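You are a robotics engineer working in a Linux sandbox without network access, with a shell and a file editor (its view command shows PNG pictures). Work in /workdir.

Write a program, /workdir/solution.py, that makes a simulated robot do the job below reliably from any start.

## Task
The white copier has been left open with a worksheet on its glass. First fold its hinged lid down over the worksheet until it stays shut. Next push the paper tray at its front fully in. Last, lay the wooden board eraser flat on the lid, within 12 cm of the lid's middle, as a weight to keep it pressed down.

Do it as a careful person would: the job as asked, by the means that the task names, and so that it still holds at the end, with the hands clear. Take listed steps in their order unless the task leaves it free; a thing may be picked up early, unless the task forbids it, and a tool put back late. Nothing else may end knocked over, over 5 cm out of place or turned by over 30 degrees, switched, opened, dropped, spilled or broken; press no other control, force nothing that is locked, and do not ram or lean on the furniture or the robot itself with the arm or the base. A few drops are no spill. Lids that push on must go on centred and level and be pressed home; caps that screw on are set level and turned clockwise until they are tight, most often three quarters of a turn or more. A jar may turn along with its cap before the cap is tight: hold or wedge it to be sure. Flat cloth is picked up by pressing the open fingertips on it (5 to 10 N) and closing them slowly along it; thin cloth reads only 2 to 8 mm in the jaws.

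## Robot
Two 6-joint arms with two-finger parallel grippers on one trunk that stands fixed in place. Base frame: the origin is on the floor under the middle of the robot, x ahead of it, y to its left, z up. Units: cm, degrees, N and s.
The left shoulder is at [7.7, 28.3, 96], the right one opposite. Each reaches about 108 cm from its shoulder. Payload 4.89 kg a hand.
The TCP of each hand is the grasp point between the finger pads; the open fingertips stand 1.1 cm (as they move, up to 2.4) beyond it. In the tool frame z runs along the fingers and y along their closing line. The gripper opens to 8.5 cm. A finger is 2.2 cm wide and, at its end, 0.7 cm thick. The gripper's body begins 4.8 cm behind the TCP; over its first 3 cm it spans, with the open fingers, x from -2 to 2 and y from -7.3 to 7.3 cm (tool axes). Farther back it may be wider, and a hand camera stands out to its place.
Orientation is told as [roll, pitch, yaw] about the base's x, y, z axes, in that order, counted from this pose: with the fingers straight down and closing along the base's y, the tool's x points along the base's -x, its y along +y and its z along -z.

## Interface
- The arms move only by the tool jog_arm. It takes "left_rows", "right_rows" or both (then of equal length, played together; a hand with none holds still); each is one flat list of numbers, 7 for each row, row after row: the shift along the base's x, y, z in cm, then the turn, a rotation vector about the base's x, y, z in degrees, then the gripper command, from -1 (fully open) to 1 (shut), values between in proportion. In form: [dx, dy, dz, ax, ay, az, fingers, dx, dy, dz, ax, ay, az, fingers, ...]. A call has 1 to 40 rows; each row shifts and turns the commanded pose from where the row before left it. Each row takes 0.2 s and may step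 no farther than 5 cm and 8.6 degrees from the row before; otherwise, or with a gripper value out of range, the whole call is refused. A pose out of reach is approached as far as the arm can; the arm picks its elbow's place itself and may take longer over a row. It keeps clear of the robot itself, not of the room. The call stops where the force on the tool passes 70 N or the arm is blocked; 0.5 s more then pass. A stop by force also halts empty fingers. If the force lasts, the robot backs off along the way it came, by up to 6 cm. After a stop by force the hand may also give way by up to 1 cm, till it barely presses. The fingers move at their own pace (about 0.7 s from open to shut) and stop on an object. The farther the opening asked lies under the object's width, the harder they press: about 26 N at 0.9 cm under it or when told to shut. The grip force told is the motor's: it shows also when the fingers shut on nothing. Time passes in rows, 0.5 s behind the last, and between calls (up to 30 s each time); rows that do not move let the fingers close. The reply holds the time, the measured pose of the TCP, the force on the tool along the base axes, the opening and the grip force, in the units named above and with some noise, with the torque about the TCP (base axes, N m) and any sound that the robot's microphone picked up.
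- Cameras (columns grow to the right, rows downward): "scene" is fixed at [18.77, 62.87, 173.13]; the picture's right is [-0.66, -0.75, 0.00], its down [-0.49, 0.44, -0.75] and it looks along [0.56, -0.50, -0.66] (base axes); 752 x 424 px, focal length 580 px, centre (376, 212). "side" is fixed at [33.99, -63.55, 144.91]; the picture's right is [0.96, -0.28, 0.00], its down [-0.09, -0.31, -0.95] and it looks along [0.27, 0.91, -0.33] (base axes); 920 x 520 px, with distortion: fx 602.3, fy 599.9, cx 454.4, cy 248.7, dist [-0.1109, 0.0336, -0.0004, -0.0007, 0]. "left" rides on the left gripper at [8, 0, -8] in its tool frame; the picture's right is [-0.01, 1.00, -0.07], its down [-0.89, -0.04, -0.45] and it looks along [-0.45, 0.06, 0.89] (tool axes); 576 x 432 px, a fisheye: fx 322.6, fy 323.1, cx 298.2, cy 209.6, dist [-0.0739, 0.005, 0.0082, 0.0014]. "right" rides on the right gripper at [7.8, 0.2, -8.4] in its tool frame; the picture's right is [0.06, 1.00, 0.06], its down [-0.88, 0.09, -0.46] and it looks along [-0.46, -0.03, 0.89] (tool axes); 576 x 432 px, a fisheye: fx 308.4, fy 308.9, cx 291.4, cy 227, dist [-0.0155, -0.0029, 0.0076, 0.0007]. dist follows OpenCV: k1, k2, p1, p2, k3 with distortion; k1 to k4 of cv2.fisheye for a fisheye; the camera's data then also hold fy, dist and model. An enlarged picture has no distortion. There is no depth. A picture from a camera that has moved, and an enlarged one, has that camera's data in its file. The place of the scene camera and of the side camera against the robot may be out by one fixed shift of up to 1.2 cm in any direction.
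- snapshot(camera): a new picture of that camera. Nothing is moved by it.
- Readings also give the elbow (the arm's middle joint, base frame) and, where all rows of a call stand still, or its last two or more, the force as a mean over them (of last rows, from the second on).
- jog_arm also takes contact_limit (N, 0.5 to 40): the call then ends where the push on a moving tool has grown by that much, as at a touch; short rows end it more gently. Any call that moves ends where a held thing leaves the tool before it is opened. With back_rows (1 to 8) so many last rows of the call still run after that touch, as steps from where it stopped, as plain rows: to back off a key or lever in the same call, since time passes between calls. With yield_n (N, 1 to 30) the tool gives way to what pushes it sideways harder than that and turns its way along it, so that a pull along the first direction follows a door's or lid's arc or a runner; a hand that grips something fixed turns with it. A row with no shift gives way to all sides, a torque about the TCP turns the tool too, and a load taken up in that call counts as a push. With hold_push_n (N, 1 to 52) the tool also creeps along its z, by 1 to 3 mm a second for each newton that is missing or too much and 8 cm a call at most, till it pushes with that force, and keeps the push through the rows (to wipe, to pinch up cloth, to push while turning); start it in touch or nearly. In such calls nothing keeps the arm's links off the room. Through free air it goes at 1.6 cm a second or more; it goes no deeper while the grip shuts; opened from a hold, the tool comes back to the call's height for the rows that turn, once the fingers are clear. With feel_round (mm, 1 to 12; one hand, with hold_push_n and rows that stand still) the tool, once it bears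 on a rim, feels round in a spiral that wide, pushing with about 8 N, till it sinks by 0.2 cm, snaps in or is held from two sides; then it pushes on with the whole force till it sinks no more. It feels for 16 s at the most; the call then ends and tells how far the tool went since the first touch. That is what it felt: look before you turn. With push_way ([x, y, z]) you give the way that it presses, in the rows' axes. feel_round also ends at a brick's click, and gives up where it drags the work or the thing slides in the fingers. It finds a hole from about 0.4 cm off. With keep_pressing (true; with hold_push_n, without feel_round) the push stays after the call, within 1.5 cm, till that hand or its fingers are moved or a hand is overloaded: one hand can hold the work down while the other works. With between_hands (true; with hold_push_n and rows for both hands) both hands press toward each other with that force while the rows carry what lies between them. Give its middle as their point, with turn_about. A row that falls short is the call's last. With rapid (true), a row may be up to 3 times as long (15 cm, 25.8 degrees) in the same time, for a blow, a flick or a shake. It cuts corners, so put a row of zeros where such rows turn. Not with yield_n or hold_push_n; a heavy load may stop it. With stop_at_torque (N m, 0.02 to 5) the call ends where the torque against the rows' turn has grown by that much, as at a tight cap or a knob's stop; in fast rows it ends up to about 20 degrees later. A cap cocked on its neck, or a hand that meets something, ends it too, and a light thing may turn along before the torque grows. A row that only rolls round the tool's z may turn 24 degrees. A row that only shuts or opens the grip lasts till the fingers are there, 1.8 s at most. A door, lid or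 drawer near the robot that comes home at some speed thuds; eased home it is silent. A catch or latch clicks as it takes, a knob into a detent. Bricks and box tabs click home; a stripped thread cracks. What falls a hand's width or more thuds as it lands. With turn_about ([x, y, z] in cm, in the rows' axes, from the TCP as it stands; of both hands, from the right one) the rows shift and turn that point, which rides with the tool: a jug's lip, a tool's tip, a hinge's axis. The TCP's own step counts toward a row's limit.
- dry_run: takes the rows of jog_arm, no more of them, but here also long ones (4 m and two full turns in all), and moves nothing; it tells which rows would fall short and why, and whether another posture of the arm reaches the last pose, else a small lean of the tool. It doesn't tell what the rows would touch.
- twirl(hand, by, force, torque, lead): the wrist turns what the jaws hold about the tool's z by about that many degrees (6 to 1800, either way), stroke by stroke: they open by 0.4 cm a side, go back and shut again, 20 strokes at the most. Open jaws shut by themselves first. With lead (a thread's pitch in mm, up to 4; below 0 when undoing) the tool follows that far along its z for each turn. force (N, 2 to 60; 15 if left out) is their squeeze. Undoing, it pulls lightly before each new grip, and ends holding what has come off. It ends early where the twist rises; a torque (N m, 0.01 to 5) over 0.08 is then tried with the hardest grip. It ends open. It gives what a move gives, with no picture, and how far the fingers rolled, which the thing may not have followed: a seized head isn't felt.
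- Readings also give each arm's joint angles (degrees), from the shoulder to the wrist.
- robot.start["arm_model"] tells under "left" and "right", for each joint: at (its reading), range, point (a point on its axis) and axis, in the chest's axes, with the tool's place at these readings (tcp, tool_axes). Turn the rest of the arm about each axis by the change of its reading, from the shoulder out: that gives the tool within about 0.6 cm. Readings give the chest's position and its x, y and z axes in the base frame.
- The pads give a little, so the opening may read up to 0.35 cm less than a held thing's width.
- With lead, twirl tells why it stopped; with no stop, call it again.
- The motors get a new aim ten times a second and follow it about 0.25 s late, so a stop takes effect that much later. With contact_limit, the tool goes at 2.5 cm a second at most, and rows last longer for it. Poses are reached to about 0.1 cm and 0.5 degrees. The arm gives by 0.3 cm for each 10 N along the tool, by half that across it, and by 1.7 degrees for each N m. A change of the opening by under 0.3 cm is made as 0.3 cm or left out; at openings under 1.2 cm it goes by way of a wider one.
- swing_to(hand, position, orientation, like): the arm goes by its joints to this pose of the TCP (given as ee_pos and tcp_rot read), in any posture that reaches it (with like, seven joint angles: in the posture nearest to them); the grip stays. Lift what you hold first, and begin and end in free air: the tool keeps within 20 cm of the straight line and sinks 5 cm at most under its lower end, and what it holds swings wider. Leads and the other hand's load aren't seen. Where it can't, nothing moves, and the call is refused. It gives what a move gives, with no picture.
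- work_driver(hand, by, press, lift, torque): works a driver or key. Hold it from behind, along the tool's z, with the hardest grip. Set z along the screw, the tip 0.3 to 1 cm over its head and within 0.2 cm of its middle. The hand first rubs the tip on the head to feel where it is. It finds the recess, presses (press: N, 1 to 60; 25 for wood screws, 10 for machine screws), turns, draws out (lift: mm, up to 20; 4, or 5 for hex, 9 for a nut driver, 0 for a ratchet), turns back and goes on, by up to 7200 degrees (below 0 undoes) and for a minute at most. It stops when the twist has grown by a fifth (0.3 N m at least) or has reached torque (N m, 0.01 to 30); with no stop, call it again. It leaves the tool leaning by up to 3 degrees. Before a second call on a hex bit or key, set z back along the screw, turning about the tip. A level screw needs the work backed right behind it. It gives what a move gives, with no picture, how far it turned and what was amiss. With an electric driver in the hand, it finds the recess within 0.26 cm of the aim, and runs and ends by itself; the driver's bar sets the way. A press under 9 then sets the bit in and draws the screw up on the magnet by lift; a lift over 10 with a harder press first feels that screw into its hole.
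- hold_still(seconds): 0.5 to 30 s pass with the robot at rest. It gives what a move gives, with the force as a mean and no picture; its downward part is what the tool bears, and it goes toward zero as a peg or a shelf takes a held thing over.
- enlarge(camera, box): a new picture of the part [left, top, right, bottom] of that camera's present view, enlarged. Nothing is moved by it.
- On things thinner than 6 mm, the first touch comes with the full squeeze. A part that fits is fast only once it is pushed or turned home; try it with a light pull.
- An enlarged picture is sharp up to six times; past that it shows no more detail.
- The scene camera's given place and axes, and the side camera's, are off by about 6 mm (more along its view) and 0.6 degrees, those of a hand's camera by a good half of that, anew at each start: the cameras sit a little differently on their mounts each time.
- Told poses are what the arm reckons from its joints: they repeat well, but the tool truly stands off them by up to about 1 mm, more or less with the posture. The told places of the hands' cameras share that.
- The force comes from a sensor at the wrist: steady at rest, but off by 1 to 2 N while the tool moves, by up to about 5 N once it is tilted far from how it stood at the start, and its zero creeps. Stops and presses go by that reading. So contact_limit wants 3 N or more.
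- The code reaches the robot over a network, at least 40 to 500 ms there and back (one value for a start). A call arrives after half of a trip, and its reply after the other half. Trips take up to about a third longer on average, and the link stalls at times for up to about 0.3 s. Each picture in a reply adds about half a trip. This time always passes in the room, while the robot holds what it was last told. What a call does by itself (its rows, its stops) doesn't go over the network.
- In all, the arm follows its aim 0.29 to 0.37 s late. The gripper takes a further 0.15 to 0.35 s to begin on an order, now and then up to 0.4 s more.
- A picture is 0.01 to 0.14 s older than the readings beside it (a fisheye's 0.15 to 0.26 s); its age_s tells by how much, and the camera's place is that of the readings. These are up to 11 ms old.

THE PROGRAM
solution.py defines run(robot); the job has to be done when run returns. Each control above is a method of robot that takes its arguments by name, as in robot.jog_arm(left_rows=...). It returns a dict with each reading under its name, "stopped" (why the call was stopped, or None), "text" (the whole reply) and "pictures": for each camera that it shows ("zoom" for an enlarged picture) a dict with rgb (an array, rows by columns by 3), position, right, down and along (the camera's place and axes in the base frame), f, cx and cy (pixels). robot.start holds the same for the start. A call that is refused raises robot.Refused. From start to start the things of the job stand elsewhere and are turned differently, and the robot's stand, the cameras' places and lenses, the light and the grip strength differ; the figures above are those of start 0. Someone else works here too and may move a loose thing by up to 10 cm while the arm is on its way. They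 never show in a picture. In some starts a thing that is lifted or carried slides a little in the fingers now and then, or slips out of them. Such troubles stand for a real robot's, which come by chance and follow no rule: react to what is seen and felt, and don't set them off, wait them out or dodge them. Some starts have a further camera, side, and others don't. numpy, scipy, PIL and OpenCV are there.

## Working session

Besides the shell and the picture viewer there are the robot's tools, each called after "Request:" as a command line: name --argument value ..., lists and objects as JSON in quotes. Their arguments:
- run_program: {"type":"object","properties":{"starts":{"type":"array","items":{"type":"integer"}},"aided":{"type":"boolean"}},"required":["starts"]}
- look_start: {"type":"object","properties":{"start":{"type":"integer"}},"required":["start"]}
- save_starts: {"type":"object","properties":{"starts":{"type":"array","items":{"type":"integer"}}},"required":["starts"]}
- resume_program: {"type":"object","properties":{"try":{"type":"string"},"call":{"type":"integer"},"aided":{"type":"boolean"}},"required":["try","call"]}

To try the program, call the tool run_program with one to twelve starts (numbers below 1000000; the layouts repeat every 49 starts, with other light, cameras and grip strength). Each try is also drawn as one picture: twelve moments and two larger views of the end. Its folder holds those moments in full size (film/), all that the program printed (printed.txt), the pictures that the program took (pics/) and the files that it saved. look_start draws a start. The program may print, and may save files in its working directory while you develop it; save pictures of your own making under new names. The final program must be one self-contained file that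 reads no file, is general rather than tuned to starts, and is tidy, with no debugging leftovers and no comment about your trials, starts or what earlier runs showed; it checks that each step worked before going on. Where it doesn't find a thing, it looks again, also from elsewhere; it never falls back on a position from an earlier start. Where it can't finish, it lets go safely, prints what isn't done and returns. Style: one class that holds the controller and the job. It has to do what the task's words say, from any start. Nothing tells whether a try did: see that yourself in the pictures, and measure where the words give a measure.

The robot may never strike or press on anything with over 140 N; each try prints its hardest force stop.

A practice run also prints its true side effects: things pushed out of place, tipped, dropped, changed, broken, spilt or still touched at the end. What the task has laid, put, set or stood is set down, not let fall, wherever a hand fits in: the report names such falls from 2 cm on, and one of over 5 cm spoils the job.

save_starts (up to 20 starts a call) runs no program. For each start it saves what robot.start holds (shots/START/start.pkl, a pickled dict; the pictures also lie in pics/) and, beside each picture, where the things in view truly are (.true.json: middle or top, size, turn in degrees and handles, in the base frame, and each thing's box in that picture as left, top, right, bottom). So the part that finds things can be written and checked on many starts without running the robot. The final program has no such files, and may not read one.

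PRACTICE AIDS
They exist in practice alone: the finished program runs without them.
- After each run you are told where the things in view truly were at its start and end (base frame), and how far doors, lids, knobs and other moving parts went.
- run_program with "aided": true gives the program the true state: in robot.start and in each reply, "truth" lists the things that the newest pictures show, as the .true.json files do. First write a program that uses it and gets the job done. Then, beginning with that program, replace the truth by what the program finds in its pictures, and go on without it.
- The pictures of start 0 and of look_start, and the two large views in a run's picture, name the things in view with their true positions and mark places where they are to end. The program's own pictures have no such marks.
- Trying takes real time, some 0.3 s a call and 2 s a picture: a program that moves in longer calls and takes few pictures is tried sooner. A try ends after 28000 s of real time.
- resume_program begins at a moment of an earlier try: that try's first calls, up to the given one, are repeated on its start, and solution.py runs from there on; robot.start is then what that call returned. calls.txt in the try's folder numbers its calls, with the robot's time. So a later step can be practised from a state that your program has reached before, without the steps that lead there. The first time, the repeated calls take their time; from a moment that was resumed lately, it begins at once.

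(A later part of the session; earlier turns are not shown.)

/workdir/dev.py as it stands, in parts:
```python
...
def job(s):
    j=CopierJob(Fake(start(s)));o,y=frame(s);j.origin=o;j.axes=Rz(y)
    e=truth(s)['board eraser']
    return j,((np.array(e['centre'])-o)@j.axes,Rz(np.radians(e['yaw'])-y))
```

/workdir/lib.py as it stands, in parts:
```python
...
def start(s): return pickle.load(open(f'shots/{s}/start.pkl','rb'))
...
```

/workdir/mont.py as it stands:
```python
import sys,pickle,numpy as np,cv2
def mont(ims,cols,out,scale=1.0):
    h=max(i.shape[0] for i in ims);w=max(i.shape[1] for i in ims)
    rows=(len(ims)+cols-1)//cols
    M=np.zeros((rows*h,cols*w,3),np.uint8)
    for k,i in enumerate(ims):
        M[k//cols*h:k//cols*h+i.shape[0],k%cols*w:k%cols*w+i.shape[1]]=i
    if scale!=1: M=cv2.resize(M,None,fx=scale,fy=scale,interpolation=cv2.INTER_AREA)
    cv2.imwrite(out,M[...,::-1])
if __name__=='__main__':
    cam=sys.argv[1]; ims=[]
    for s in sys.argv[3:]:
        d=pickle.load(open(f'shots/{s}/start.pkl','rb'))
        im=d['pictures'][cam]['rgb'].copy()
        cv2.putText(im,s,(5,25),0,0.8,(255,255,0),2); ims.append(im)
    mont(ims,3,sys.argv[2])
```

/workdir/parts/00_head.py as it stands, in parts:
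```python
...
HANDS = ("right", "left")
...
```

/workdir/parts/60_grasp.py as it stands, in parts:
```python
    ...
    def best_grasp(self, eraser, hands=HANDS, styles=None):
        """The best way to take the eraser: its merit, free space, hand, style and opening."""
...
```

```bash
cd /workdir && cat parts/60_grasp.py parts/70_eraser_steps.py
```

```text
    # ---------------------------------------------------------------- choosing a grasp

    def footprint(self, eraser):
        """The eraser's foot point, its heading as a turn about z, its width and its height."""
        middle, axes = eraser
        width, height = ERASER[1:] if abs(axes[2, 2]) > 0.7 else ERASER[:0:-1]
        heading = self.turn("z", np.degrees(np.arctan2(axes[1, 0], axes[0, 0])))
        return middle - height / 2 * Z, heading, width, height

    def grasp_poses(self, eraser, styles):
        """TCP poses for grasp styles: rows of flip, pitch, roll, shift along, shift across, rise."""
        foot, heading, width, height = self.footprint(eraser)
        turns = heading @ self.turn("zyx", styles[:, :3]) @ FINGERS_DOWN
        droop = HALF_FINGER * abs(turns[:, 2, 0]) + (width / 2 + 0.7) * abs(turns[:, 2, 1])
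        pads = foot + styles[:, 3:] @ heading.T + np.outer(height - 2.75 + droop - turns[:, 2, 2], Z)
        return pads - (self.finger_reach(width) - 1) * turns[..., 2], turns

    def best_grasp(self, eraser, hands=HANDS, styles=None):
        """The best way to take the eraser: its merit, free space, hand, style and opening."""
        width = self.footprint(eraser)[2]
        if styles is None:
            styles = self.grid((0, 180), np.arange(-48, 49, 8), np.arange(-15, 16, 3),
                               (-1.8, 0, 1.8), (-1.1, 0, 1.1), (0, 0.5))
        places, turns = self.grasp_poses(eraser, styles)
        openings = np.minimum(width + 1.7 + 2 * abs(styles[:, 4]), WIDE_OPEN)
        flaw = ((styles[:, 1:] / (75, 21, 3.2, 2.2, 1.3)) ** 2).sum(1) + abs(styles[:, 2]) * styles[:, 5] / 15
        options = []
        for hand, opening in itertools.product(hands, np.unique(openings)):
            rows = np.flatnonzero(openings == opening)
            room = self.room_at(hand, places[rows], turns[rows], opening)
            above = places[rows] + self.way_out(turns[rows])
            room = np.minimum(room, self.room_at(hand, above, turns[rows], opening))
            room[~self.inverse(hand, places[rows] + 13 * Z, turns[rows])[1]] -= 1.0
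            merit = np.minimum(room, 1.2) + 0.3 * np.clip(room - 1.2, 0, 1) - 0.6 * flaw[rows]
            best = merit.argmax()
            options.append((merit[best], room[best], hand, styles[rows[best]], opening))
        return max(options, key=lambda option: option[0])

    @staticmethod
    def way_out(turns):
        """The shift, upward in the plane of the pads, that takes the fingers off the eraser."""
        across = turns[..., 1]
        return 4.5 * (Z - across * across[..., 2:])

    def drag_poses(self, eraser, styles):
        """TCP poses with both fingertips on the eraser's back, for rows of flip, lean and shift."""
        foot, heading, _, height = self.footprint(eraser)
        turns = heading @ self.turn("zx", styles[:, :2]) @ FINGERS_DOWN
        spots = foot + height * Z + np.outer(styles[:, 2], heading[:, 1])
        return spots - self.fingertip(turns, -Z, DRAG_OPENING), turns

    def best_drag(self, eraser, merit_now):
        """Where to slide the eraser for a roomier grasp: hand, style and its poses on the way."""
        middle, axes = eraser
        width = self.footprint(eraser)[2]
        grasps = self.grid((0, 180), np.arange(-48, 49, 12), np.arange(-15, 16, 3), [0], [0], [0])
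        styles = self.grid((-90, 90), np.arange(-50, 51, 5), [0])
        outline = self.grid((-1, 1), (-1, 1), (-1, 1)) * ERASER / 2
        options = []
        for x, y, spin in self.grid({round(np.clip(middle[0], -21, -11), 1), -14.0, -17.5, -21.0},
                                    (-28.0, -29.0, -29.8, -30.6), np.arange(-60, 61, 12)):
            goal = np.array([x, y, middle[2]]), self.turn("z", spin) @ axes
            way = [eraser, *zip(*self.between(eraser, goal, 4))]
            inmost = [(place + outline @ turn.T)[:, 1].max() for place, turn in way]
            if max(inmost) > max(inmost[0], STRIP[3] - 1.0):
                continue
            merit = self.best_grasp(goal, styles=grasps)[0]
            if merit < merit_now + 0.2:
                continue
            merit -= abs(spin) / 250 + np.linalg.norm(goal[0] - middle) / 60 + 0.06 * (-28 - y)
            styles[:, 2] = -np.clip((goal[0] - middle) @ self.footprint(eraser)[1][:, 1], -1, 1) * width / 8
            places, turns = map(np.concatenate, zip(*(self.drag_poses(pose, styles) for pose in way)))
            for hand in HANDS:
                room = np.min([self.room_at(hand, places + up * Z, turns, DRAG_OPENING) for up in (0, 2.5)], 0)
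                room = room.reshape(len(way), -1).min(0)
                ease = np.minimum(room, 1.6) - abs(styles[:, 1]) / 150
                best = ease.argmax()
                if room[best] > 0.4:
                    options.append((merit + 0.6 * ease[best], hand, styles[best].copy(), goal))
        return max(options, key=lambda option: option[0])[1:] if options else None

    # ---------------------------------------------------------------- moving the eraser

    @staticmethod
    def apart(one, two):
        """How far the eraser's ends lie apart between two of its poses."""
        return (np.linalg.norm(one[0] - two[0])
                + ERASER[0] / 2 * np.linalg.norm(np.cross(one[1][:, 0], two[1][:, 0])))

    def note_eraser(self, eraser):
        """Remember where the eraser lies, so that the arms go round it."""
        self.eraser, self.loose = eraser, []
        if eraser is not None:
            half = abs(eraser[1]) @ ERASER / 2
            self.loose = [np.column_stack([eraser[0] - half, eraser[0] + half]).ravel()]

    def hover(self, hand, place, turn, opening):
        """Go over the eraser and look at it again; tells whether it still lies as it was seen."""
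        expected = self.eraser
        joints = self.inverse(hand, place, turn)[0]
        self.make_way(hand, np.vstack([joints, *self.gate(hand, joints[0])]))
        if self.gaps(hand, self.joints(hand), opening).min() < 1.0:
            self.leave_strip(hand)
        self.set_jaws(hand, opening)
        self.go_joints(hand, joints[0])
        self.see_eraser([hand])
        return self.eraser is not None and self.apart(self.eraser, expected) < 0.7

    def leave_strip(self, hand):
        way = self.gate(hand, self.joints(hand))
        if way:
            self.go_joints(hand, way[-1])

    def drag(self, hand, style, goal):
        """Slide the eraser along the shelf with two fingertips on its back."""
        (place,), (turn,) = self.drag_poses(self.eraser, style[None])
        if not self.hover(hand, place + 2.5 * Z, turn, DRAG_OPENING):
            return
        (place,), (turn,) = self.drag_poses(self.eraser, style[None])
        (end,), (end_turn,) = self.drag_poses(goal, style[None])
        self.line(hand, place + 0.7 * Z, turn, step=0.5, contact_limit=8)
        touched = self.line(hand, place - 0.9 * Z, turn, step=0.1, contact_limit=5)
        off = self.pose(hand)[0][2] - place[2]
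        if touched and abs(off) < 0.6:
            self.shift(hand, -0.25 * Z)
            self.line(hand, end + off * Z, end_turn, step=0.4, contact_limit=25)
        self.shift(hand, 0.5 * Z, step=0.2)
        self.shift(hand, 2.3 * Z)
        self.see_eraser([hand])

    def holds(self, hand, width):
        return width - 0.6 < self.opening[hand] < width + 0.9

    def pick(self, hand, style, opening):
        """Take the eraser by its long sides and raise it a little; tells whether it is held."""
        (place,), (turn,) = self.grasp_poses(self.eraser, style[None])
        if not self.hover(hand, place + self.way_out(turn), turn, opening):
            return False
        (place,), (turn,) = self.grasp_poses(self.eraser, style[None])
        (middle, axes), width = self.eraser, self.footprint(self.eraser)[2]
        above = place + self.way_out(turn)
        self.line(hand, above, turn)
        self.line(hand, place, turn, step=0.4, contact_limit=7)
        if np.linalg.norm(self.pose(hand)[0] - place) < 0.7:
            self.set_jaws(hand, width - 1.0, rows=6)
            self.set_jaws(hand, 0.0)
            if self.holds(hand, width):
                self.line(hand, above, turn, step=0.5)
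            if self.holds(hand, width):
                in_hand = turn.T @ axes
                side = in_hand[:, abs(in_hand[1]).argmax()]
                squared = Rotation.align_vectors([np.sign(side[1]) * Y], [side])[0].as_matrix()
                self.held[hand] = ((middle - place) @ turn * (1, 0, 1), squared @ in_hand)
                self.note_eraser(None)
                return True
            self.set_jaws(hand, opening)
        self.line(hand, above, turn)
        self.see_eraser([hand])
        return False

    def lay_pose(self, hand):
        """The TCP's pose that has the held eraser level on the lid, near the lid's middle."""
        middle, axes = self.held[hand]
        turn = self.pose(hand)[1]
        across = axes[:, abs(axes[1]).argmax()]
        up = turn @ np.cross(axes[:, 0], across)
        level = Rotation.align_vectors([Z], [up * np.sign(up[2])])[0].as_matrix() @ turn
        height = self.footprint((middle, level @ axes))[3]
        choices = self.grid((0, -2, -4, -6), (-6, -3, 0, 3, 6), range(-90, 91, 10))
        turns = self.turn("z", choices[:, 2:]) @ level
        places = LID_MIDDLE + choices * (1, 1, 0) + height / 2 * Z - turns @ middle
        room = np.minimum(self.room_at(hand, places + 3.5 * Z, turns) - 3.5, self.room_at(hand, places, turns))
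        bend = self.inverse(hand, places + 3.5 * Z, turns)[0][:, 2]
        merit = (3 * np.minimum(room, 0) - np.hypot(*choices[:, :2].T) / 8 - abs(choices[:, 2]) / 90
                 + np.minimum(bend, 30) / 30 - np.linalg.norm(places - self.pose(hand)[0], axis=1) / 20)
        if room[merit.argmax()] < -1.5:
            raise RuntimeError("the lid's middle is out of reach")
        return places[merit.argmax()], turns[merit.argmax()]

    def carry(self, hand):
        """Take the held eraser, low over the lid, to above where it is to lie."""
        (place, turn), (end, end_turn) = self.pose(hand), self.lay_pose(hand)
        end = end + 3.5 * Z
        corner = np.array([*place[:2], max(end[2], place[2])]), turn
        places, turns = map(np.concatenate, zip(self.between((place, turn), corner, 2),
                                                self.between(corner, (end, end_turn), 5)))
        joints, possible = self.inverse(hand, places, turns)
        return self.follow(hand, self.plan(hand, joints[-1], joints[:-1][possible[:-1]], berth=3.0), contact_limit=12)

    def lay(self, hand):
        """Carry the eraser over the lid, set it down till it bears there, and let go."""
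        width = self.opening[hand]
        for _ in range(3):
            if not self.carry(hand) or not self.holds(hand, width):
                break
        if self.holds(hand, width):
            self.see_held(hand)
            place, turn = self.lay_pose(hand)
            self.line(hand, place + 2.5 * Z, turn, contact_limit=8)
            self.line(hand, place - 1.2 * Z, turn, step=0.15, contact_limit=7)
        self.set_jaws(hand, min(width + 2.4, WIDE_OPEN), rows=6)
        del self.held[hand]
        self.shift(hand, self.way_out(self.pose(hand)[1]))
        self.see_eraser([hand])

    def eraser_is_laid(self):
        middle, axes = self.eraser
        return (abs(axes[2, 2]) > 0.95 and abs(middle[2] - ERASER[2] / 2) < 0.7
                and np.linalg.norm((middle - LID_MIDDLE)[:2]) < 10.0)

    def lay_eraser(self):
        drags = 0
        for _ in range(10):
            if self.eraser is None:
                self.find_eraser()
            if self.eraser_is_laid():
                return
            merit, room, *grasp = self.best_grasp(self.eraser)
            drag = self.best_drag(self.eraser, merit) if merit < 0.65 and drags < 3 else None
            if drag:
                drags += 1
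                self.drag(*drag)
            elif room < 0.1:
                raise RuntimeError("no hand fits in beside the eraser")
            elif self.pick(*grasp):
                self.lay(grasp[0])
```

```bash
cd /workdir && cat aided_tail.py lib.py dev.py g6.py g7.py; ls runs
```

```text
import pickle,time,traceback
np.set_printoptions(precision=2,suppress=True,linewidth=200)
class Spy:
    def __init__(s,r): s.r=r;s.start=r.start;s.Refused=r.Refused;s.job=None
    def __getattr__(s,n):
        def f(**k):
            out=getattr(s.r,n)(**k);j=s.job
            if n=='jog_arm':
                h=[a for a in k if a.endswith('rows')][0][:-5];old=j.reading;j.reading=out
                extra=[l[:70] for l in out['text'].split('\n') if not l.startswith(('left','right','chest','t:'))]
                print('  %.1f'%out['t'],h[0],len(k[h+'_rows'])//7,j.pose(h)[0],'F',j.force(h).round(1),'op',out[h+'_opening'],'gap %.2f'%j.gaps(h,j.joints(h)).min(),*extra);j.reading=old
            if n=='dry_run' and 'short' in out['text']: print('  DRY',out['text'][:300])
            return out
        return f
class Dev(CopierJob):
    def things(s,r):
        t=r['truth'];return {x['name']:x for x in (t['things'] if isinstance(t,dict) else t)}
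    def fit_copier(s): print('felt',s.felt_height-s.origin[2])
    def see_eraser(s,cams):
        r=s.robot.snapshot(camera=cams[0]);e=s.things(r).get('board eraser');s.log.append(('see',cams[0],r['pictures'][cams[0]],e,dict(s.reading,pictures=0)))
        if e is None: print('not seen');s.note_eraser(None);return
        E=((np.array(e['centre'])-s.origin)@s.axes,s.axes.T@s.turn('z',e['yaw']))
        print('eraser',E[0],'%.0f'%((e['yaw']-s.yaw+90)%180-90),e['tilt']);s.note_eraser(E)
    def see_held(s,h):
        r=s.robot.snapshot(camera=h);e=s.things(r).get('board eraser');s.log.append(('held',h,r['pictures'][h],e,dict(s.reading,pictures=0)))
        p,R=s.pose(h);print('held',s.held[h][0],((np.array(e['centre'])-s.origin)@s.axes-p)@R,e['tilt'])
    def find_eraser(s):
        for c in ('right','scene','side'):
            s.see_eraser([c])
            if s.eraser is not None: return
    def drag(s,*a): print('DRAG',a[0],a[1],a[2][0],'%.0f'%((np.degrees(np.arctan2(a[2][1][1,0],a[2][1][0,0]))+90)%180-90));super().drag(*a)
    def pick(s,*a): print('PICK',*a);return super().pick(*a)
    def plan(s,h,*a,**k):
        t=time.process_time();p=super().plan(h,*a,**k);print('  plan',len(p),'%.1fs'%(time.process_time()-t),'room %.2f'%s.gaps(h,s.resample(p,.7)).min());return p
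def run(robot):
    spy=Spy(robot);j=Dev(spy);spy.job=j;T=j.things(robot.start);j.log=[];j.eraser=None
    j.origin=np.array(T['copier lid']['pivot']);d=j.origin-T['copier paper tray']['handles'][0]
    j.yaw=np.degrees(np.arctan2(d[1],d[0]));j.axes=j.turn('z',j.yaw)
    j.lid_angle=T['copier lid']['now'];j.tray_out=T['copier paper tray']['now']
    try:
        j.shut_lid();print('TRAY');j.push_tray();j.lay_eraser()
    except Exception: print(traceback.format_exc()[-600:])
    pickle.dump((j.origin,j.axes,j.log),open('log.pkl','wb'))
import json,glob,pickle,os,sys
import numpy as np,cv2
from mont import mont
def truth(s):
    T={}
    for f in glob.glob(f'shots/{s}/pics/*.true.json'):
        for t in json.load(open(f))['things']: T[t['name']]=t
    return T
def start(s): return pickle.load(open(f'shots/{s}/start.pkl','rb'))
def Rz(a): c,s=np.cos(a),np.sin(a); return np.array([[c,-s,0],[s,c,0],[0,0,1.]])
def frame_of(T):
    l=T['copier lid'];tr=T['copier paper tray']
    o=np.array(l['pivot']); d=o-np.array(tr['handles'][0])
    return o,np.arctan2(d[1],d[0])
def frame(s): return frame_of(truth(s))
def project(c,P):
    P=np.asarray(P,float)-c['position']
    x=P@c['right'];y=P@c['down'];z=P@c['along']
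    m=c.get('model');fy=c.get('fy',c['f'])
    if m=='fisheye':
        r=np.hypot(x,y)+1e-12;t=np.arctan2(r,z);k=c['dist']
        td=t*(1+k[0]*t**2+k[1]*t**4+k[2]*t**6+k[3]*t**8)
        a=x/r*td;b=y/r*td
    else:
        a=x/z;b=y/z
        if m=='radial':
            k1,k2,p1,p2,k3=c['dist'];r2=a*a+b*b;g=1+k1*r2+k2*r2**2+k3*r2**3
            a,b=a*g+2*p1*a*b+p2*(r2+2*a*a),b*g+p1*(r2+2*b*b)+2*p2*a*b
    return np.stack([c['f']*a+c['cx'],fy*b+c['cy']],-1)
def ortho(c,o,yaw,org,du,dv,w,h):
    R=Rz(yaw);U,V=np.meshgrid(np.arange(w),np.arange(h))
    P=np.array(org)+U[...,None]*np.array(du)+V[...,None]*np.array(dv)
    p=project(c,P@R.T+o).astype(np.float32)-0.5
    return cv2.remap(c['rgb'],p[...,0],p[...,1],cv2.INTER_CUBIC)
def ray(c,uv):
    uv=np.asarray(uv,float)
    a=(uv[...,0]-c['cx'])/c['f'];b=(uv[...,1]-c['cy'])/c.get('fy',c['f']);m=c.get('model')
    if m=='fisheye':
        td=np.hypot(a,b)+1e-12;t=td.copy();k=c['dist']
        for _ in range(20): t=td/(1+k[0]*t**2+k[1]*t**4+k[2]*t**6+k[3]*t**8)
        d=np.stack([a/td*np.sin(t),b/td*np.sin(t),np.cos(t)],-1)
    else:
        if m=='radial':
            k1,k2,p1,p2,k3=c['dist'];x,y=a,b
            for _ in range(20):
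                r2=x*x+y*y;g=1+k1*r2+k2*r2**2+k3*r2**3
                x,y=(a-2*p1*x*y-p2*(r2+2*x*x))/g,(b-p1*(r2+2*y*y)-2*p2*x*y)/g
            a,b=x,y
        d=np.stack([a,b,np.ones_like(a)],-1);d/=np.linalg.norm(d,axis=-1,keepdims=True)
    return d@np.array([c['right'],c['down'],c['along']])
def local(c,o,C):
    c=dict(c);c['position']=(c['position']-o)@C
    for k in('right','down','along'): c[k]=c[k]@C
    return c
def tri(obs):
    A=np.zeros((3,3));b=np.zeros(3)
    for c,uv in obs:
        d=ray(c,np.array(uv)+.5);M=np.eye(3)-np.outer(d,d);A+=M;b+=M@c['position']
    return np.linalg.solve(A,b)
def hit(c,uv,ax,v):
    d=ray(c,np.array(uv)+.5);return c['position']+d*(v-c['position'][ax])/d[ax]
np.set_printoptions(precision=2,suppress=True,linewidth=200)
from lib import *
import glob,time
def source(): return ''.join(open(f).read() for f in sorted(glob.glob('/workdir/parts/*.py')))
exec(source(),globals())
class Fake:
    class Refused(Exception): pass
    def __init__(s,st): s.start=st
def job(s):
    j=CopierJob(Fake(start(s)));o,y=frame(s);j.origin=o;j.axes=Rz(y)
    e=truth(s)['board eraser']
    return j,((np.array(e['centre'])-o)@j.axes,Rz(np.radians(e['yaw'])-y))
from dev import *
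for s in range(36):
    j,e=job(s);t=time.time();T=truth(s)
    j.lid_angle=T['copier lid']['now'];j.tray_out=T['copier paper tray']['now']
    def d(r): z=r[2][-1][:,2];return '%s sl%.0f-%.0f yaw%.0f x%s'%(r[0][0],np.degrees(np.arcsin(-r[2][0][2,2])),np.degrees(np.arcsin(-z[2])),np.degrees(np.arctan2(z[1],z[0])),r[2][-1][2,0].round(1))
    a=d(j.lid_stroke(j.lid_angle+11));j.lid_angle=0
    b=d(j.tray_stroke());j.tray_out=0
    g=j.best_grasp(e);c=''
    if g[0]<0.65:
        r=j.best_drag(e,g[0])
        if r:
            g2=j.best_grasp(r[2]);c='%s %s -> %s %.0f spin %.0f: %.2f %s'%(r[0][0],r[1],r[2][0][:2],(np.degrees(np.arctan2(r[2][1][1,0],r[2][1][0,0]))+90)%180-90,np.degrees(np.arcsin((r[2][1]@e[1].T)[1,0])),g2[1],g2[3][:3])
        else: c='NONE'
    print(s,a,'|',b,'| %.2f'%g[1],c,'%.1fs'%(time.time()-t))
from dev import *
names=['up']*5+['elb']+['fore']*10+['w1']*3+['w2']*2+['w3']*4+[n for n in ['tip','pad','pad2','spr','palm','base']+['cpl']*5 for _ in range(4)]+['cam','brk']+['blk']*4
for s,poses in ((30,[(-15.9,-26.9,9),(-21,-30.6,-30),(-21,-30.6,45)]),(9,[(-11.1,-31.8,1),(-21,-29.5,0)]),(21,[(-9.1,-29.2,-89)]),(12,[(-15.6,-26.3,6)])):
  j,e=job(s)
  for x,y,a in poses:
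    e=(np.array([x,y,-10.5]),Rz(np.radians(a)))
    for h in HANDS:
      for f in (-90,90):
        st=j.grid([f],range(-40,41,10),[0]);p,R=j.drag_poses(e,st);q,ok=j.inverse(h,p,R);g=j.gaps(h,q,5.)
        if ok.any(): print(s,(x,y,a),h[0],f,' '.join('%d:%.1f%s'%(t[1],gg.min(),names[gg.argmin()]) if o else '-' for t,gg,o in zip(st,g,ok)))
003_start1
004_start1
004_start5
005_start1
006_start1
006_start30
```

```bash
cd /workdir && ls runs/006_start1 runs/006_start1/film runs/006_start30 shots/30/pics; cat mont.py; cat g4.py g5.py
```

```text
runs/006_start1:
calls.txt
film
film.png
log.pkl
pics
printed.txt
solution.py

runs/006_start1/film:
00_0s.png
01_9s.png
02_23s.png
03_30s.png
04_37s.png
05_51s.png
06_57s.png
07_69s.png
08_74s.png
09_93s.png
10_107s.png
11_107s.png

runs/006_start30:
calls.txt
film
film.png
log.pkl
pics
printed.txt
solution.py

shots/30/pics:
000_left.json
000_left.png
000_left.true.json
000_right.json
000_right.png
000_right.true.json
000_scene.json
000_scene.png
000_scene.true.json
000_side.json
000_side.png
000_side.true.json
import sys,pickle,numpy as np,cv2
def mont(ims,cols,out,scale=1.0):
    h=max(i.shape[0] for i in ims);w=max(i.shape[1] for i in ims)
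    rows=(len(ims)+cols-1)//cols
    M=np.zeros((rows*h,cols*w,3),np.uint8)
    for k,i in enumerate(ims):
        M[k//cols*h:k//cols*h+i.shape[0],k%cols*w:k%cols*w+i.shape[1]]=i
    if scale!=1: M=cv2.resize(M,None,fx=scale,fy=scale,interpolation=cv2.INTER_AREA)
    cv2.imwrite(out,M[...,::-1])
if __name__=='__main__':
    cam=sys.argv[1]; ims=[]
    for s in sys.argv[3:]:
        d=pickle.load(open(f'shots/{s}/start.pkl','rb'))
        im=d['pictures'][cam]['rgb'].copy()
        cv2.putText(im,s,(5,25),0,0.8,(255,255,0),2); ims.append(im)
    mont(ims,3,sys.argv[2])
from dev import *
for s in range(36):
    j,e=job(s);t=time.time()
    r=[j.best_grasp(e,[h]) for h in HANDS]
    print(s,e[0][:2].round(1),'%.0f'%((np.degrees(np.arctan2(e[1][1,0],e[1][0,0]))+90)%180-90),*['| %s m %.2f room %.2f %s'%(x[2][0],x[0],x[1],x[3].tolist()) for x in r if x[1]>-50],'%.1fs'%(time.time()-t))
ims=[]
for s,n,box in [(3,'side',(280,0,540,220)),(2,'side',(370,0,630,220)),(14,'scene',(150,0,410,220)),(13,'scene',(400,0,660,220))]:
    j,e=job(s);c=local(start(s)['pictures'][n],j.origin,j.axes);im=cv2.resize((255*(c['rgb']/255)**.6).astype(np.uint8),None,fx=2,fy=2,interpolation=cv2.INTER_CUBIC)
    for h in ['right']:
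        p,R,ce,ra=j.forward(h,j.joints(h));b=j.hand_balls(h,8.5)
        P=np.vstack([ce[0],p+b[:,:3]@R[0].T]);ra=np.append(ra,b[:,3])
        for q,r,u in zip(P,ra,project(c,P)):
            z=(q-c['position'])@c['along']
            if z>10 and abs(u).max()<3000: cv2.circle(im,tuple((u*2).astype(int).tolist()),max(1,int(2*r*c['f']/z)),(255,0,0),1)
    ims.append(im[2*box[1]:2*box[3],2*box[0]:2*box[2]])
mont(ims,4,'v/a.png')
from dev import *
for s in [9,21,24,30,32,20]:
    j,e=job(s)
    st=j.grid((0,180),np.arange(-48,49,12),np.arange(-15,16,3),(0,),(0,),(0,))
    print(s,e[0][:2].round(1),'%.0f'%((np.degrees(np.arctan2(e[1][1,0],e[1][0,0]))+90)%180-90),' yaws -90..75')
    for x in (-13,-21):
        for y in (-28,-29.5,-31):
            print('  ',x,y,' '.join('%5.1f'%max(-9,j.best_grasp((np.array([x,y,-10.5]),Rz(np.radians(a))),styles=st)[1]) for a in range(-90,90,15)))
```

View /workdir/start0/pics/000_scene.png

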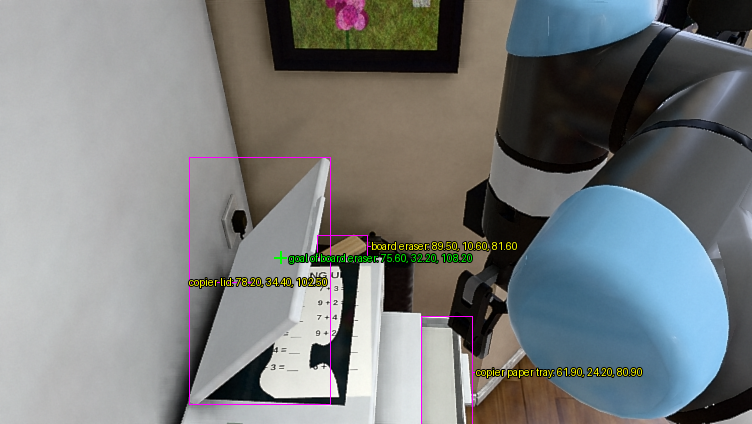

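```bash
cd /workdir && cat > t.py <<'E'
from lib import *
o,C,log=pickle.load(open('runs/006_start1/log.pkl','rb'))
print([(k[0],k[1]) for k in log])
mont([k[2]['rgb'] for k in log],2,'v/a.png')
E
python t.py; python g4.py
```

```text
[('see', 'right'), ('see', 'right'), ('held', 'right'), ('see', 'right')]
0 [-18.7 -29.1] 43 | r m -0.43 room 0.05 [0.0, 16.0, 15.0, 0.0, -1.1, 0.0] | l m 1.44 room 2.40 [180.0, 8.0, 6.0, 0.0, 0.0, 0.0] 0.1s
1 [-20.6 -29. ] 56 | r m 1.40 room 1.90 [0.0, 0.0, -3.0, 0.0, 0.0, 0.0] 0.1s
2 [-21.5 -29.1] 1 | r m 1.30 room 1.77 [0.0, -24.0, 3.0, 0.0, 0.0, 0.0] 0.1s
3 [-20.2 -28.9] 16 | r m 0.28 room 0.33 [0.0, 8.0, 6.0, 0.0, 0.0, 0.0] | l m 1.43 room 2.09 [0.0, 16.0, -3.0, 0.0, 0.0, 0.0] 0.1s
4 [-14.2 -28.9] -43 | r m 1.20 room 1.23 [180.0, -8.0, 0.0, 0.0, 0.0, 0.0] 0.1s
5 [-11.5 -29.1] -2 | r m -0.07 room 0.00 [0.0, -16.0, -6.0, 0.0, 0.0, 0.0] 0.1s
6 [-11.5 -26.8] -16 | r m -1.33 room -0.64 [0.0, -48.0, 9.0, 1.8, -1.1, 0.0] | l m 0.32 room 1.00 [0.0, -16.0, 15.0, 1.8, -1.1, 0.0] 0.1s
7 [-14.6 -29.2] 73 | r m 1.25 room 2.32 [0.0, 8.0, -6.0, -1.8, 0.0, 0.0] 0.1s
8 [-17.9 -28.8] 87 | r m 0.51 room 0.82 [180.0, -16.0, 0.0, 1.8, 0.0, 0.5] 0.1s
9 [-11.1 -31.8] 1 | r m -1.41 room -0.94 [0.0, -8.0, -15.0, 0.0, 1.1, 0.0] 0.1s
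10 [-12.  -29.7] -3 | r m 0.02 room 0.16 [180.0, 16.0, 9.0, 0.0, 0.0, 0.0] 0.1s
11 [-20.6 -26.9] 12 | r m 0.74 room 1.24 [0.0, -40.0, 9.0, -1.8, 0.0, 0.0] 0.1s
12 [-15.6 -26.3] 6 | r m -0.67 room -0.49 [0.0, -40.0, 3.0, 0.0, 0.0, 0.0] | l m -0.47 room -0.06 [0.0, -40.0, 6.0, -1.8, 0.0, 0.0] 0.1s
13 [-17.9 -29.9] 78 | r m 0.95 room 1.26 [0.0, 16.0, -6.0, -1.8, 0.0, 0.0] 0.1s
14 [-13.8 -27.3] 19 | r m 0.99 room 1.38 [0.0, 24.0, -3.0, 1.8, 0.0, 0.0] 0.1s
15 [-21.7 -28.1] -32 | r m 0.95 room 1.64 [0.0, -16.0, 3.0, 1.8, -1.1, 0.0] | l m 0.05 room 0.75 [0.0, -40.0, 12.0, 1.8, -1.1, 0.0] 0.1s
16 [-11.5 -30. ] -27 | r m 0.72 room 1.26 [0.0, -32.0, -6.0, 1.8, -1.1, 0.0] 0.1s
17 [-16.6 -29.9] -32 | r m 0.78 room 1.35 [0.0, 32.0, 3.0, -1.8, 1.1, 0.0] 0.1s
18 [-22. -31.] 16 | r m 1.11 room 1.66 [0.0, -16.0, -12.0, 0.0, 0.0, 0.0] 0.1s
19 [-18.3 -30.3] 11 | r m 1.35 room 1.95 [0.0, 16.0, 6.0, 0.0, 0.0, 0.0] 0.1s
20 [-16.9 -27.8] -14 | r m -0.70 room -0.44 [180.0, 32.0, 0.0, 0.0, 1.1, 0.0] 0.1s
21 [ -9.1 -29.2] -89 | l m -2.46 room -1.85 [180.0, -32.0, 15.0, 1.8, 0.0, 0.0] 0.1s
22 [-13.1 -27.6] -8 | r m 0.01 room 0.16 [0.0, -8.0, 0.0, 0.0, -1.1, 0.0] 0.1s
23 [-15.8 -30.8] 5 | r m 0.39 room 0.60 [0.0, 8.0, -12.0, 0.0, 0.0, 0.0] 0.1s
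24 [-18.1 -28.6] 43 | r m -0.56 room -0.27 [0.0, 16.0, -9.0, 0.0, -1.1, 0.0] 0.1s
25 [-12.1 -29.6] -72 | r m 1.25 room 1.41 [0.0, 8.0, -3.0, 0.0, 0.0, 0.0] 0.1s
26 [-16.6 -27.2] 22 | r m 0.86 room 1.11 [0.0, -24.0, 0.0, -1.8, 0.0, 0.0] 0.1s
27 [-20.1 -28.9] -36 | r m 1.00 room 1.73 [0.0, 24.0, -9.0, -1.8, 0.0, 0.0] | l m 1.09 room 1.45 [0.0, 16.0, -3.0, 0.0, 1.1, 0.0] 0.1s
28 [-13.9 -30.9] 39 | r m 0.02 room 0.67 [0.0, 0.0, -15.0, -1.8, 1.1, 0.0] | l m 1.02 room 1.25 [0.0, 0.0, -12.0, 0.0, 0.0, 0.0] 0.1s
29 [-17.9 -28.9] 38 | r m 0.88 room 1.43 [0.0, -8.0, -12.0, -1.8, 0.0, 0.0] | l m 0.67 room 1.20 [0.0, -16.0, -15.0, -1.8, 0.0, 0.0] 0.1s
30 [-15.9 -26.9] 9 | r m -1.03 room -1.03 [0.0, 0.0, 0.0, 0.0, 0.0, 0.0] 0.1s
31 [-19.6 -29.9] 6 | r m 1.32 room 1.67 [0.0, -8.0, -3.0, 0.0, 0.0, 0.0] 0.1s
32 [-13.6 -28.3] 6 | r m -0.79 room -0.46 [0.0, -16.0, -9.0, -1.8, 0.0, 0.0] 0.1s
33 [-16.2 -30.3] 4 | r m 1.15 room 1.55 [0.0, -32.0, -6.0, 0.0, 0.0, 0.0] | l m -1.21 room -0.84 [0.0, -24.0, -15.0, 0.0, 0.0, 0.0] 0.1s
34 [-17.  -27.4] 10 | r m 0.53 room 0.89 [0.0, -40.0, 0.0, -1.8, 0.0, 0.0] 0.1s
35 [-15.1 -27. ] 15 | l m 0.89 room 1.38 [0.0, -40.0, 12.0, 0.0, 0.0, 0.0] 0.1s
```

View /workdir/v/a.png

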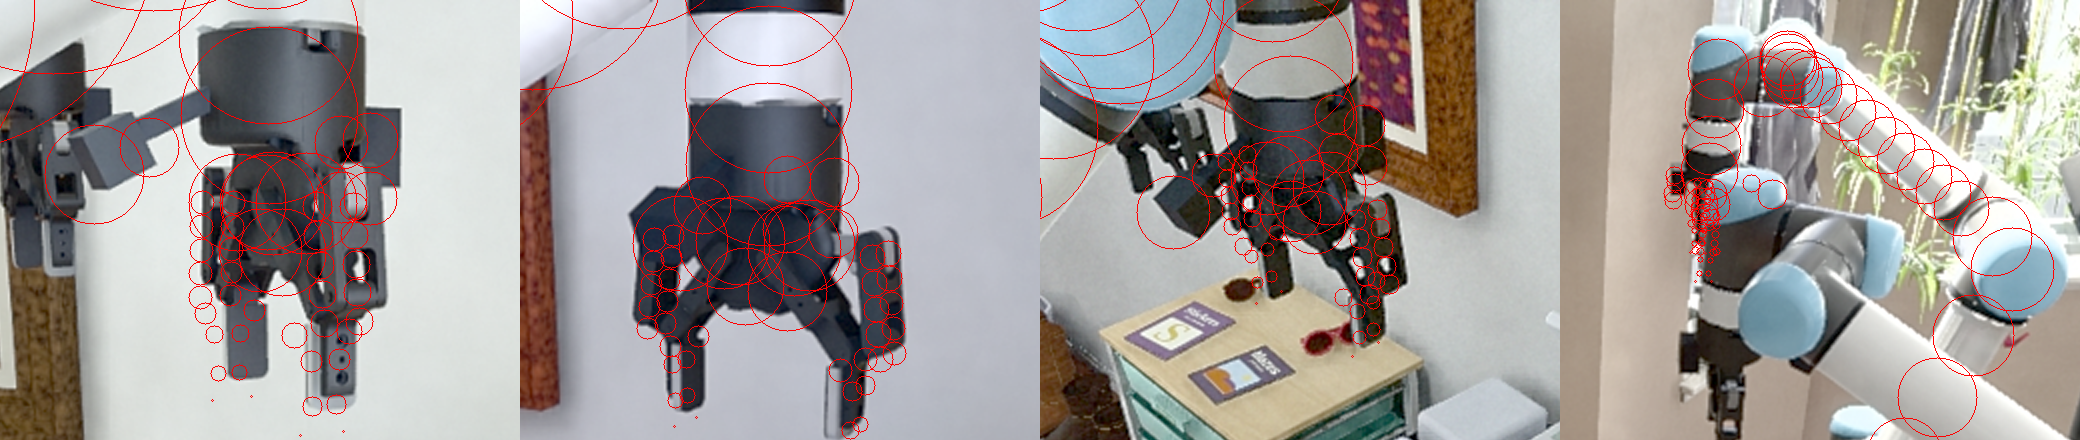

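View /workdir/runs/006_start1/film.png

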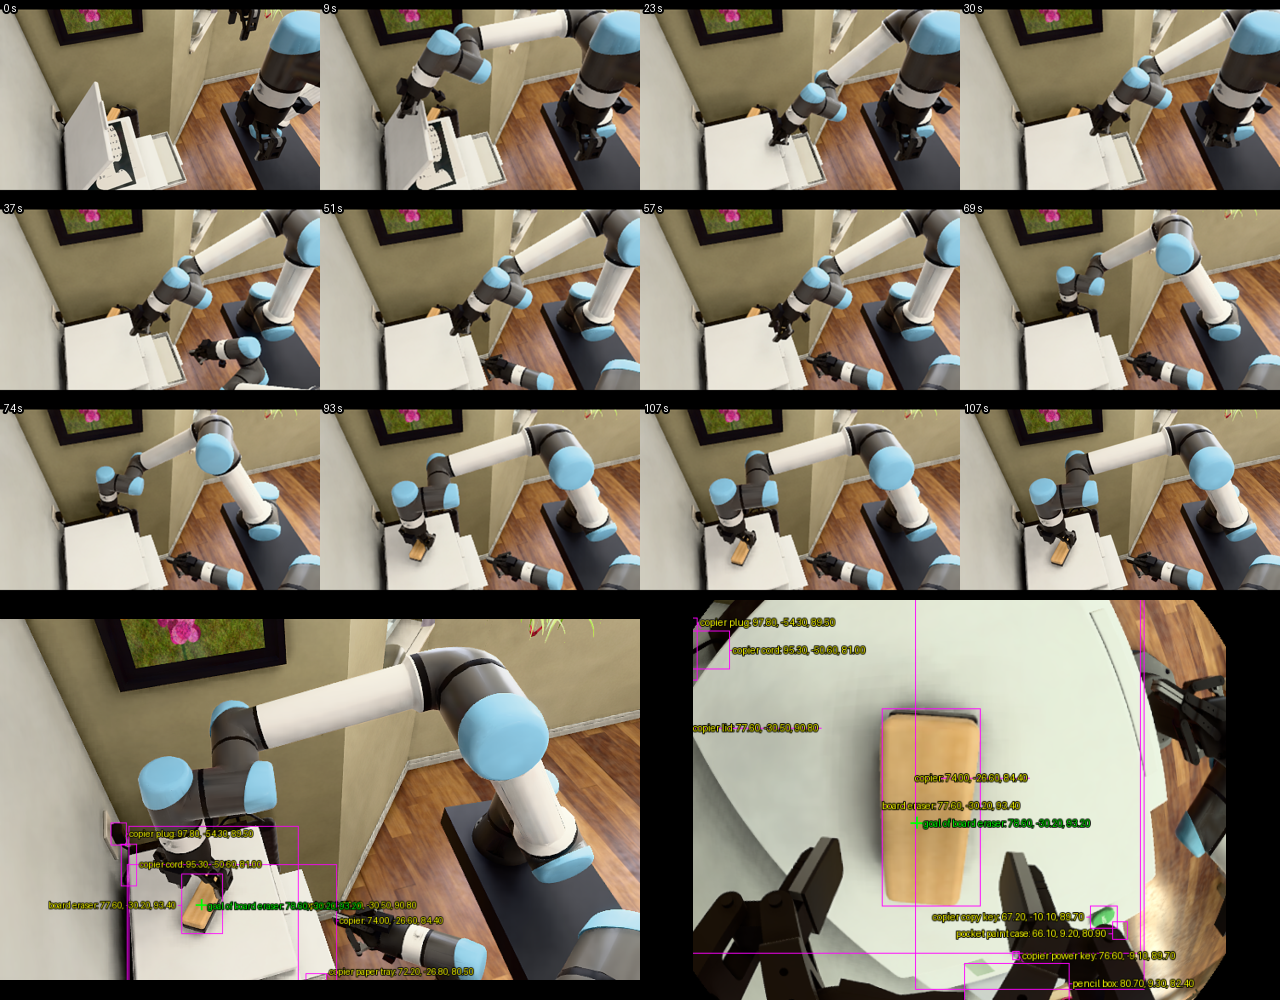

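```bash
cd /workdir && sed -i '/^ims=\[\]/,$d' g4.py && python t.py
```

```text
[('see', 'right'), ('see', 'right'), ('held', 'right'), ('see', 'right')]
```

View /workdir/v/a.png

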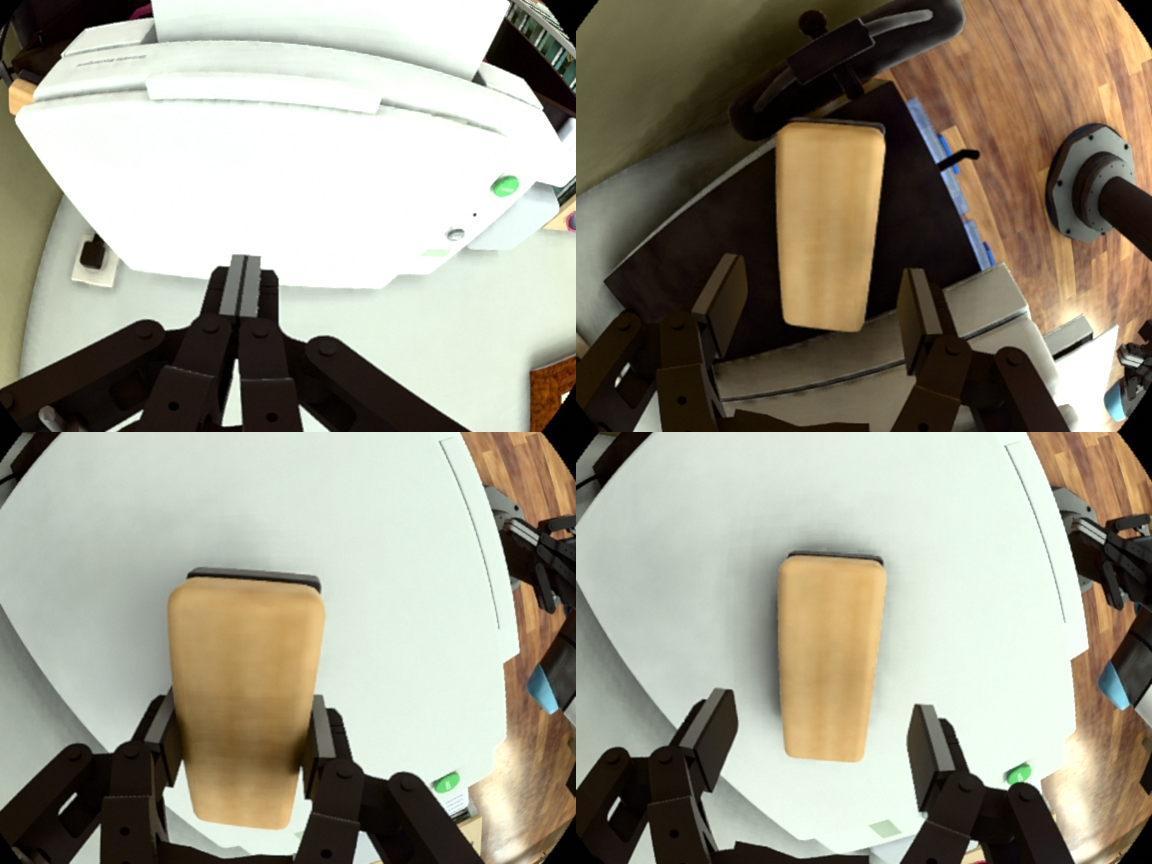

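```bash
cd /workdir && cat > t.py <<'E'
from dev import *
st=start(0)
for h in HANDS:
    m=st['arm_model'][h]
    for k in m: print(h,k,np.array(m[k]).round(1).tolist())
for s in range(36):
    j,e=job(s)
    a=j.best_grasp(e)
    b=dict(j.base);j.base={'left':b['right'],'right':b['left']}
    r=[j.best_grasp(e,[h]) for h in HANDS[::-1]]
    print(s,e[0][:2].round(1),'%.0f'%((np.degrees(np.arctan2(e[1][1,0],e[1][0,0]))+90)%180-90),'now %.2f'%a[1],*['| mirrored %s m %.2f room %.2f %s'%('R' if x[2][0]=='l' else 'L',x[0],x[1],x[3].tolist()) for x in r if x[1]>-50])
E
python t.py
```

```text
right at [33.1, 6.5, 0.0, 50.0, 56.5, 90.0, 33.1]
right range [[-170.0, 170.0], [-95.0, 112.0], [0.0, 0.0], [2.0, 164.0], [-66.0, 273.0], [-170.0, 170.0], [-175.0, 175.0]]
right point [[6.0, -42.0, 0.0], [-1.5, -30.4, 0.0], [-1.5, -30.4, 0.0], [9.6, -38.8, 42.2], [37.0, -21.0, 63.9], [30.1, -10.3, 63.9], [38.5, -4.9, 53.9]]
right axis [[0.0, 0.0, 1.0], [-0.5, 0.8, 0.0], [0.0, 0.0, 0.0], [-0.5, 0.8, 0.0], [0.5, -0.8, 0.0], [-0.8, -0.5, -0.0], [0.0, 0.0, -1.0]]Traceback (most recent call last):
  File "/workdir/t.py", line 5, in <module>
    for k in m: print(h,k,np.array(m[k]).round(1).tolist())
                          ~~~~~~~~~~~~~~~~~~~~^^^
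numpy._core._exceptions._UFuncOutputCastingError: Cannot cast ufunc 'multiply' output from dtype('float64') to dtype('bool') with casting rule 'same_kind'
```

```bash
cd /workdir && cat parts/*.py aided_tail.py > solution.py && echo ok
```

```text
ok
```

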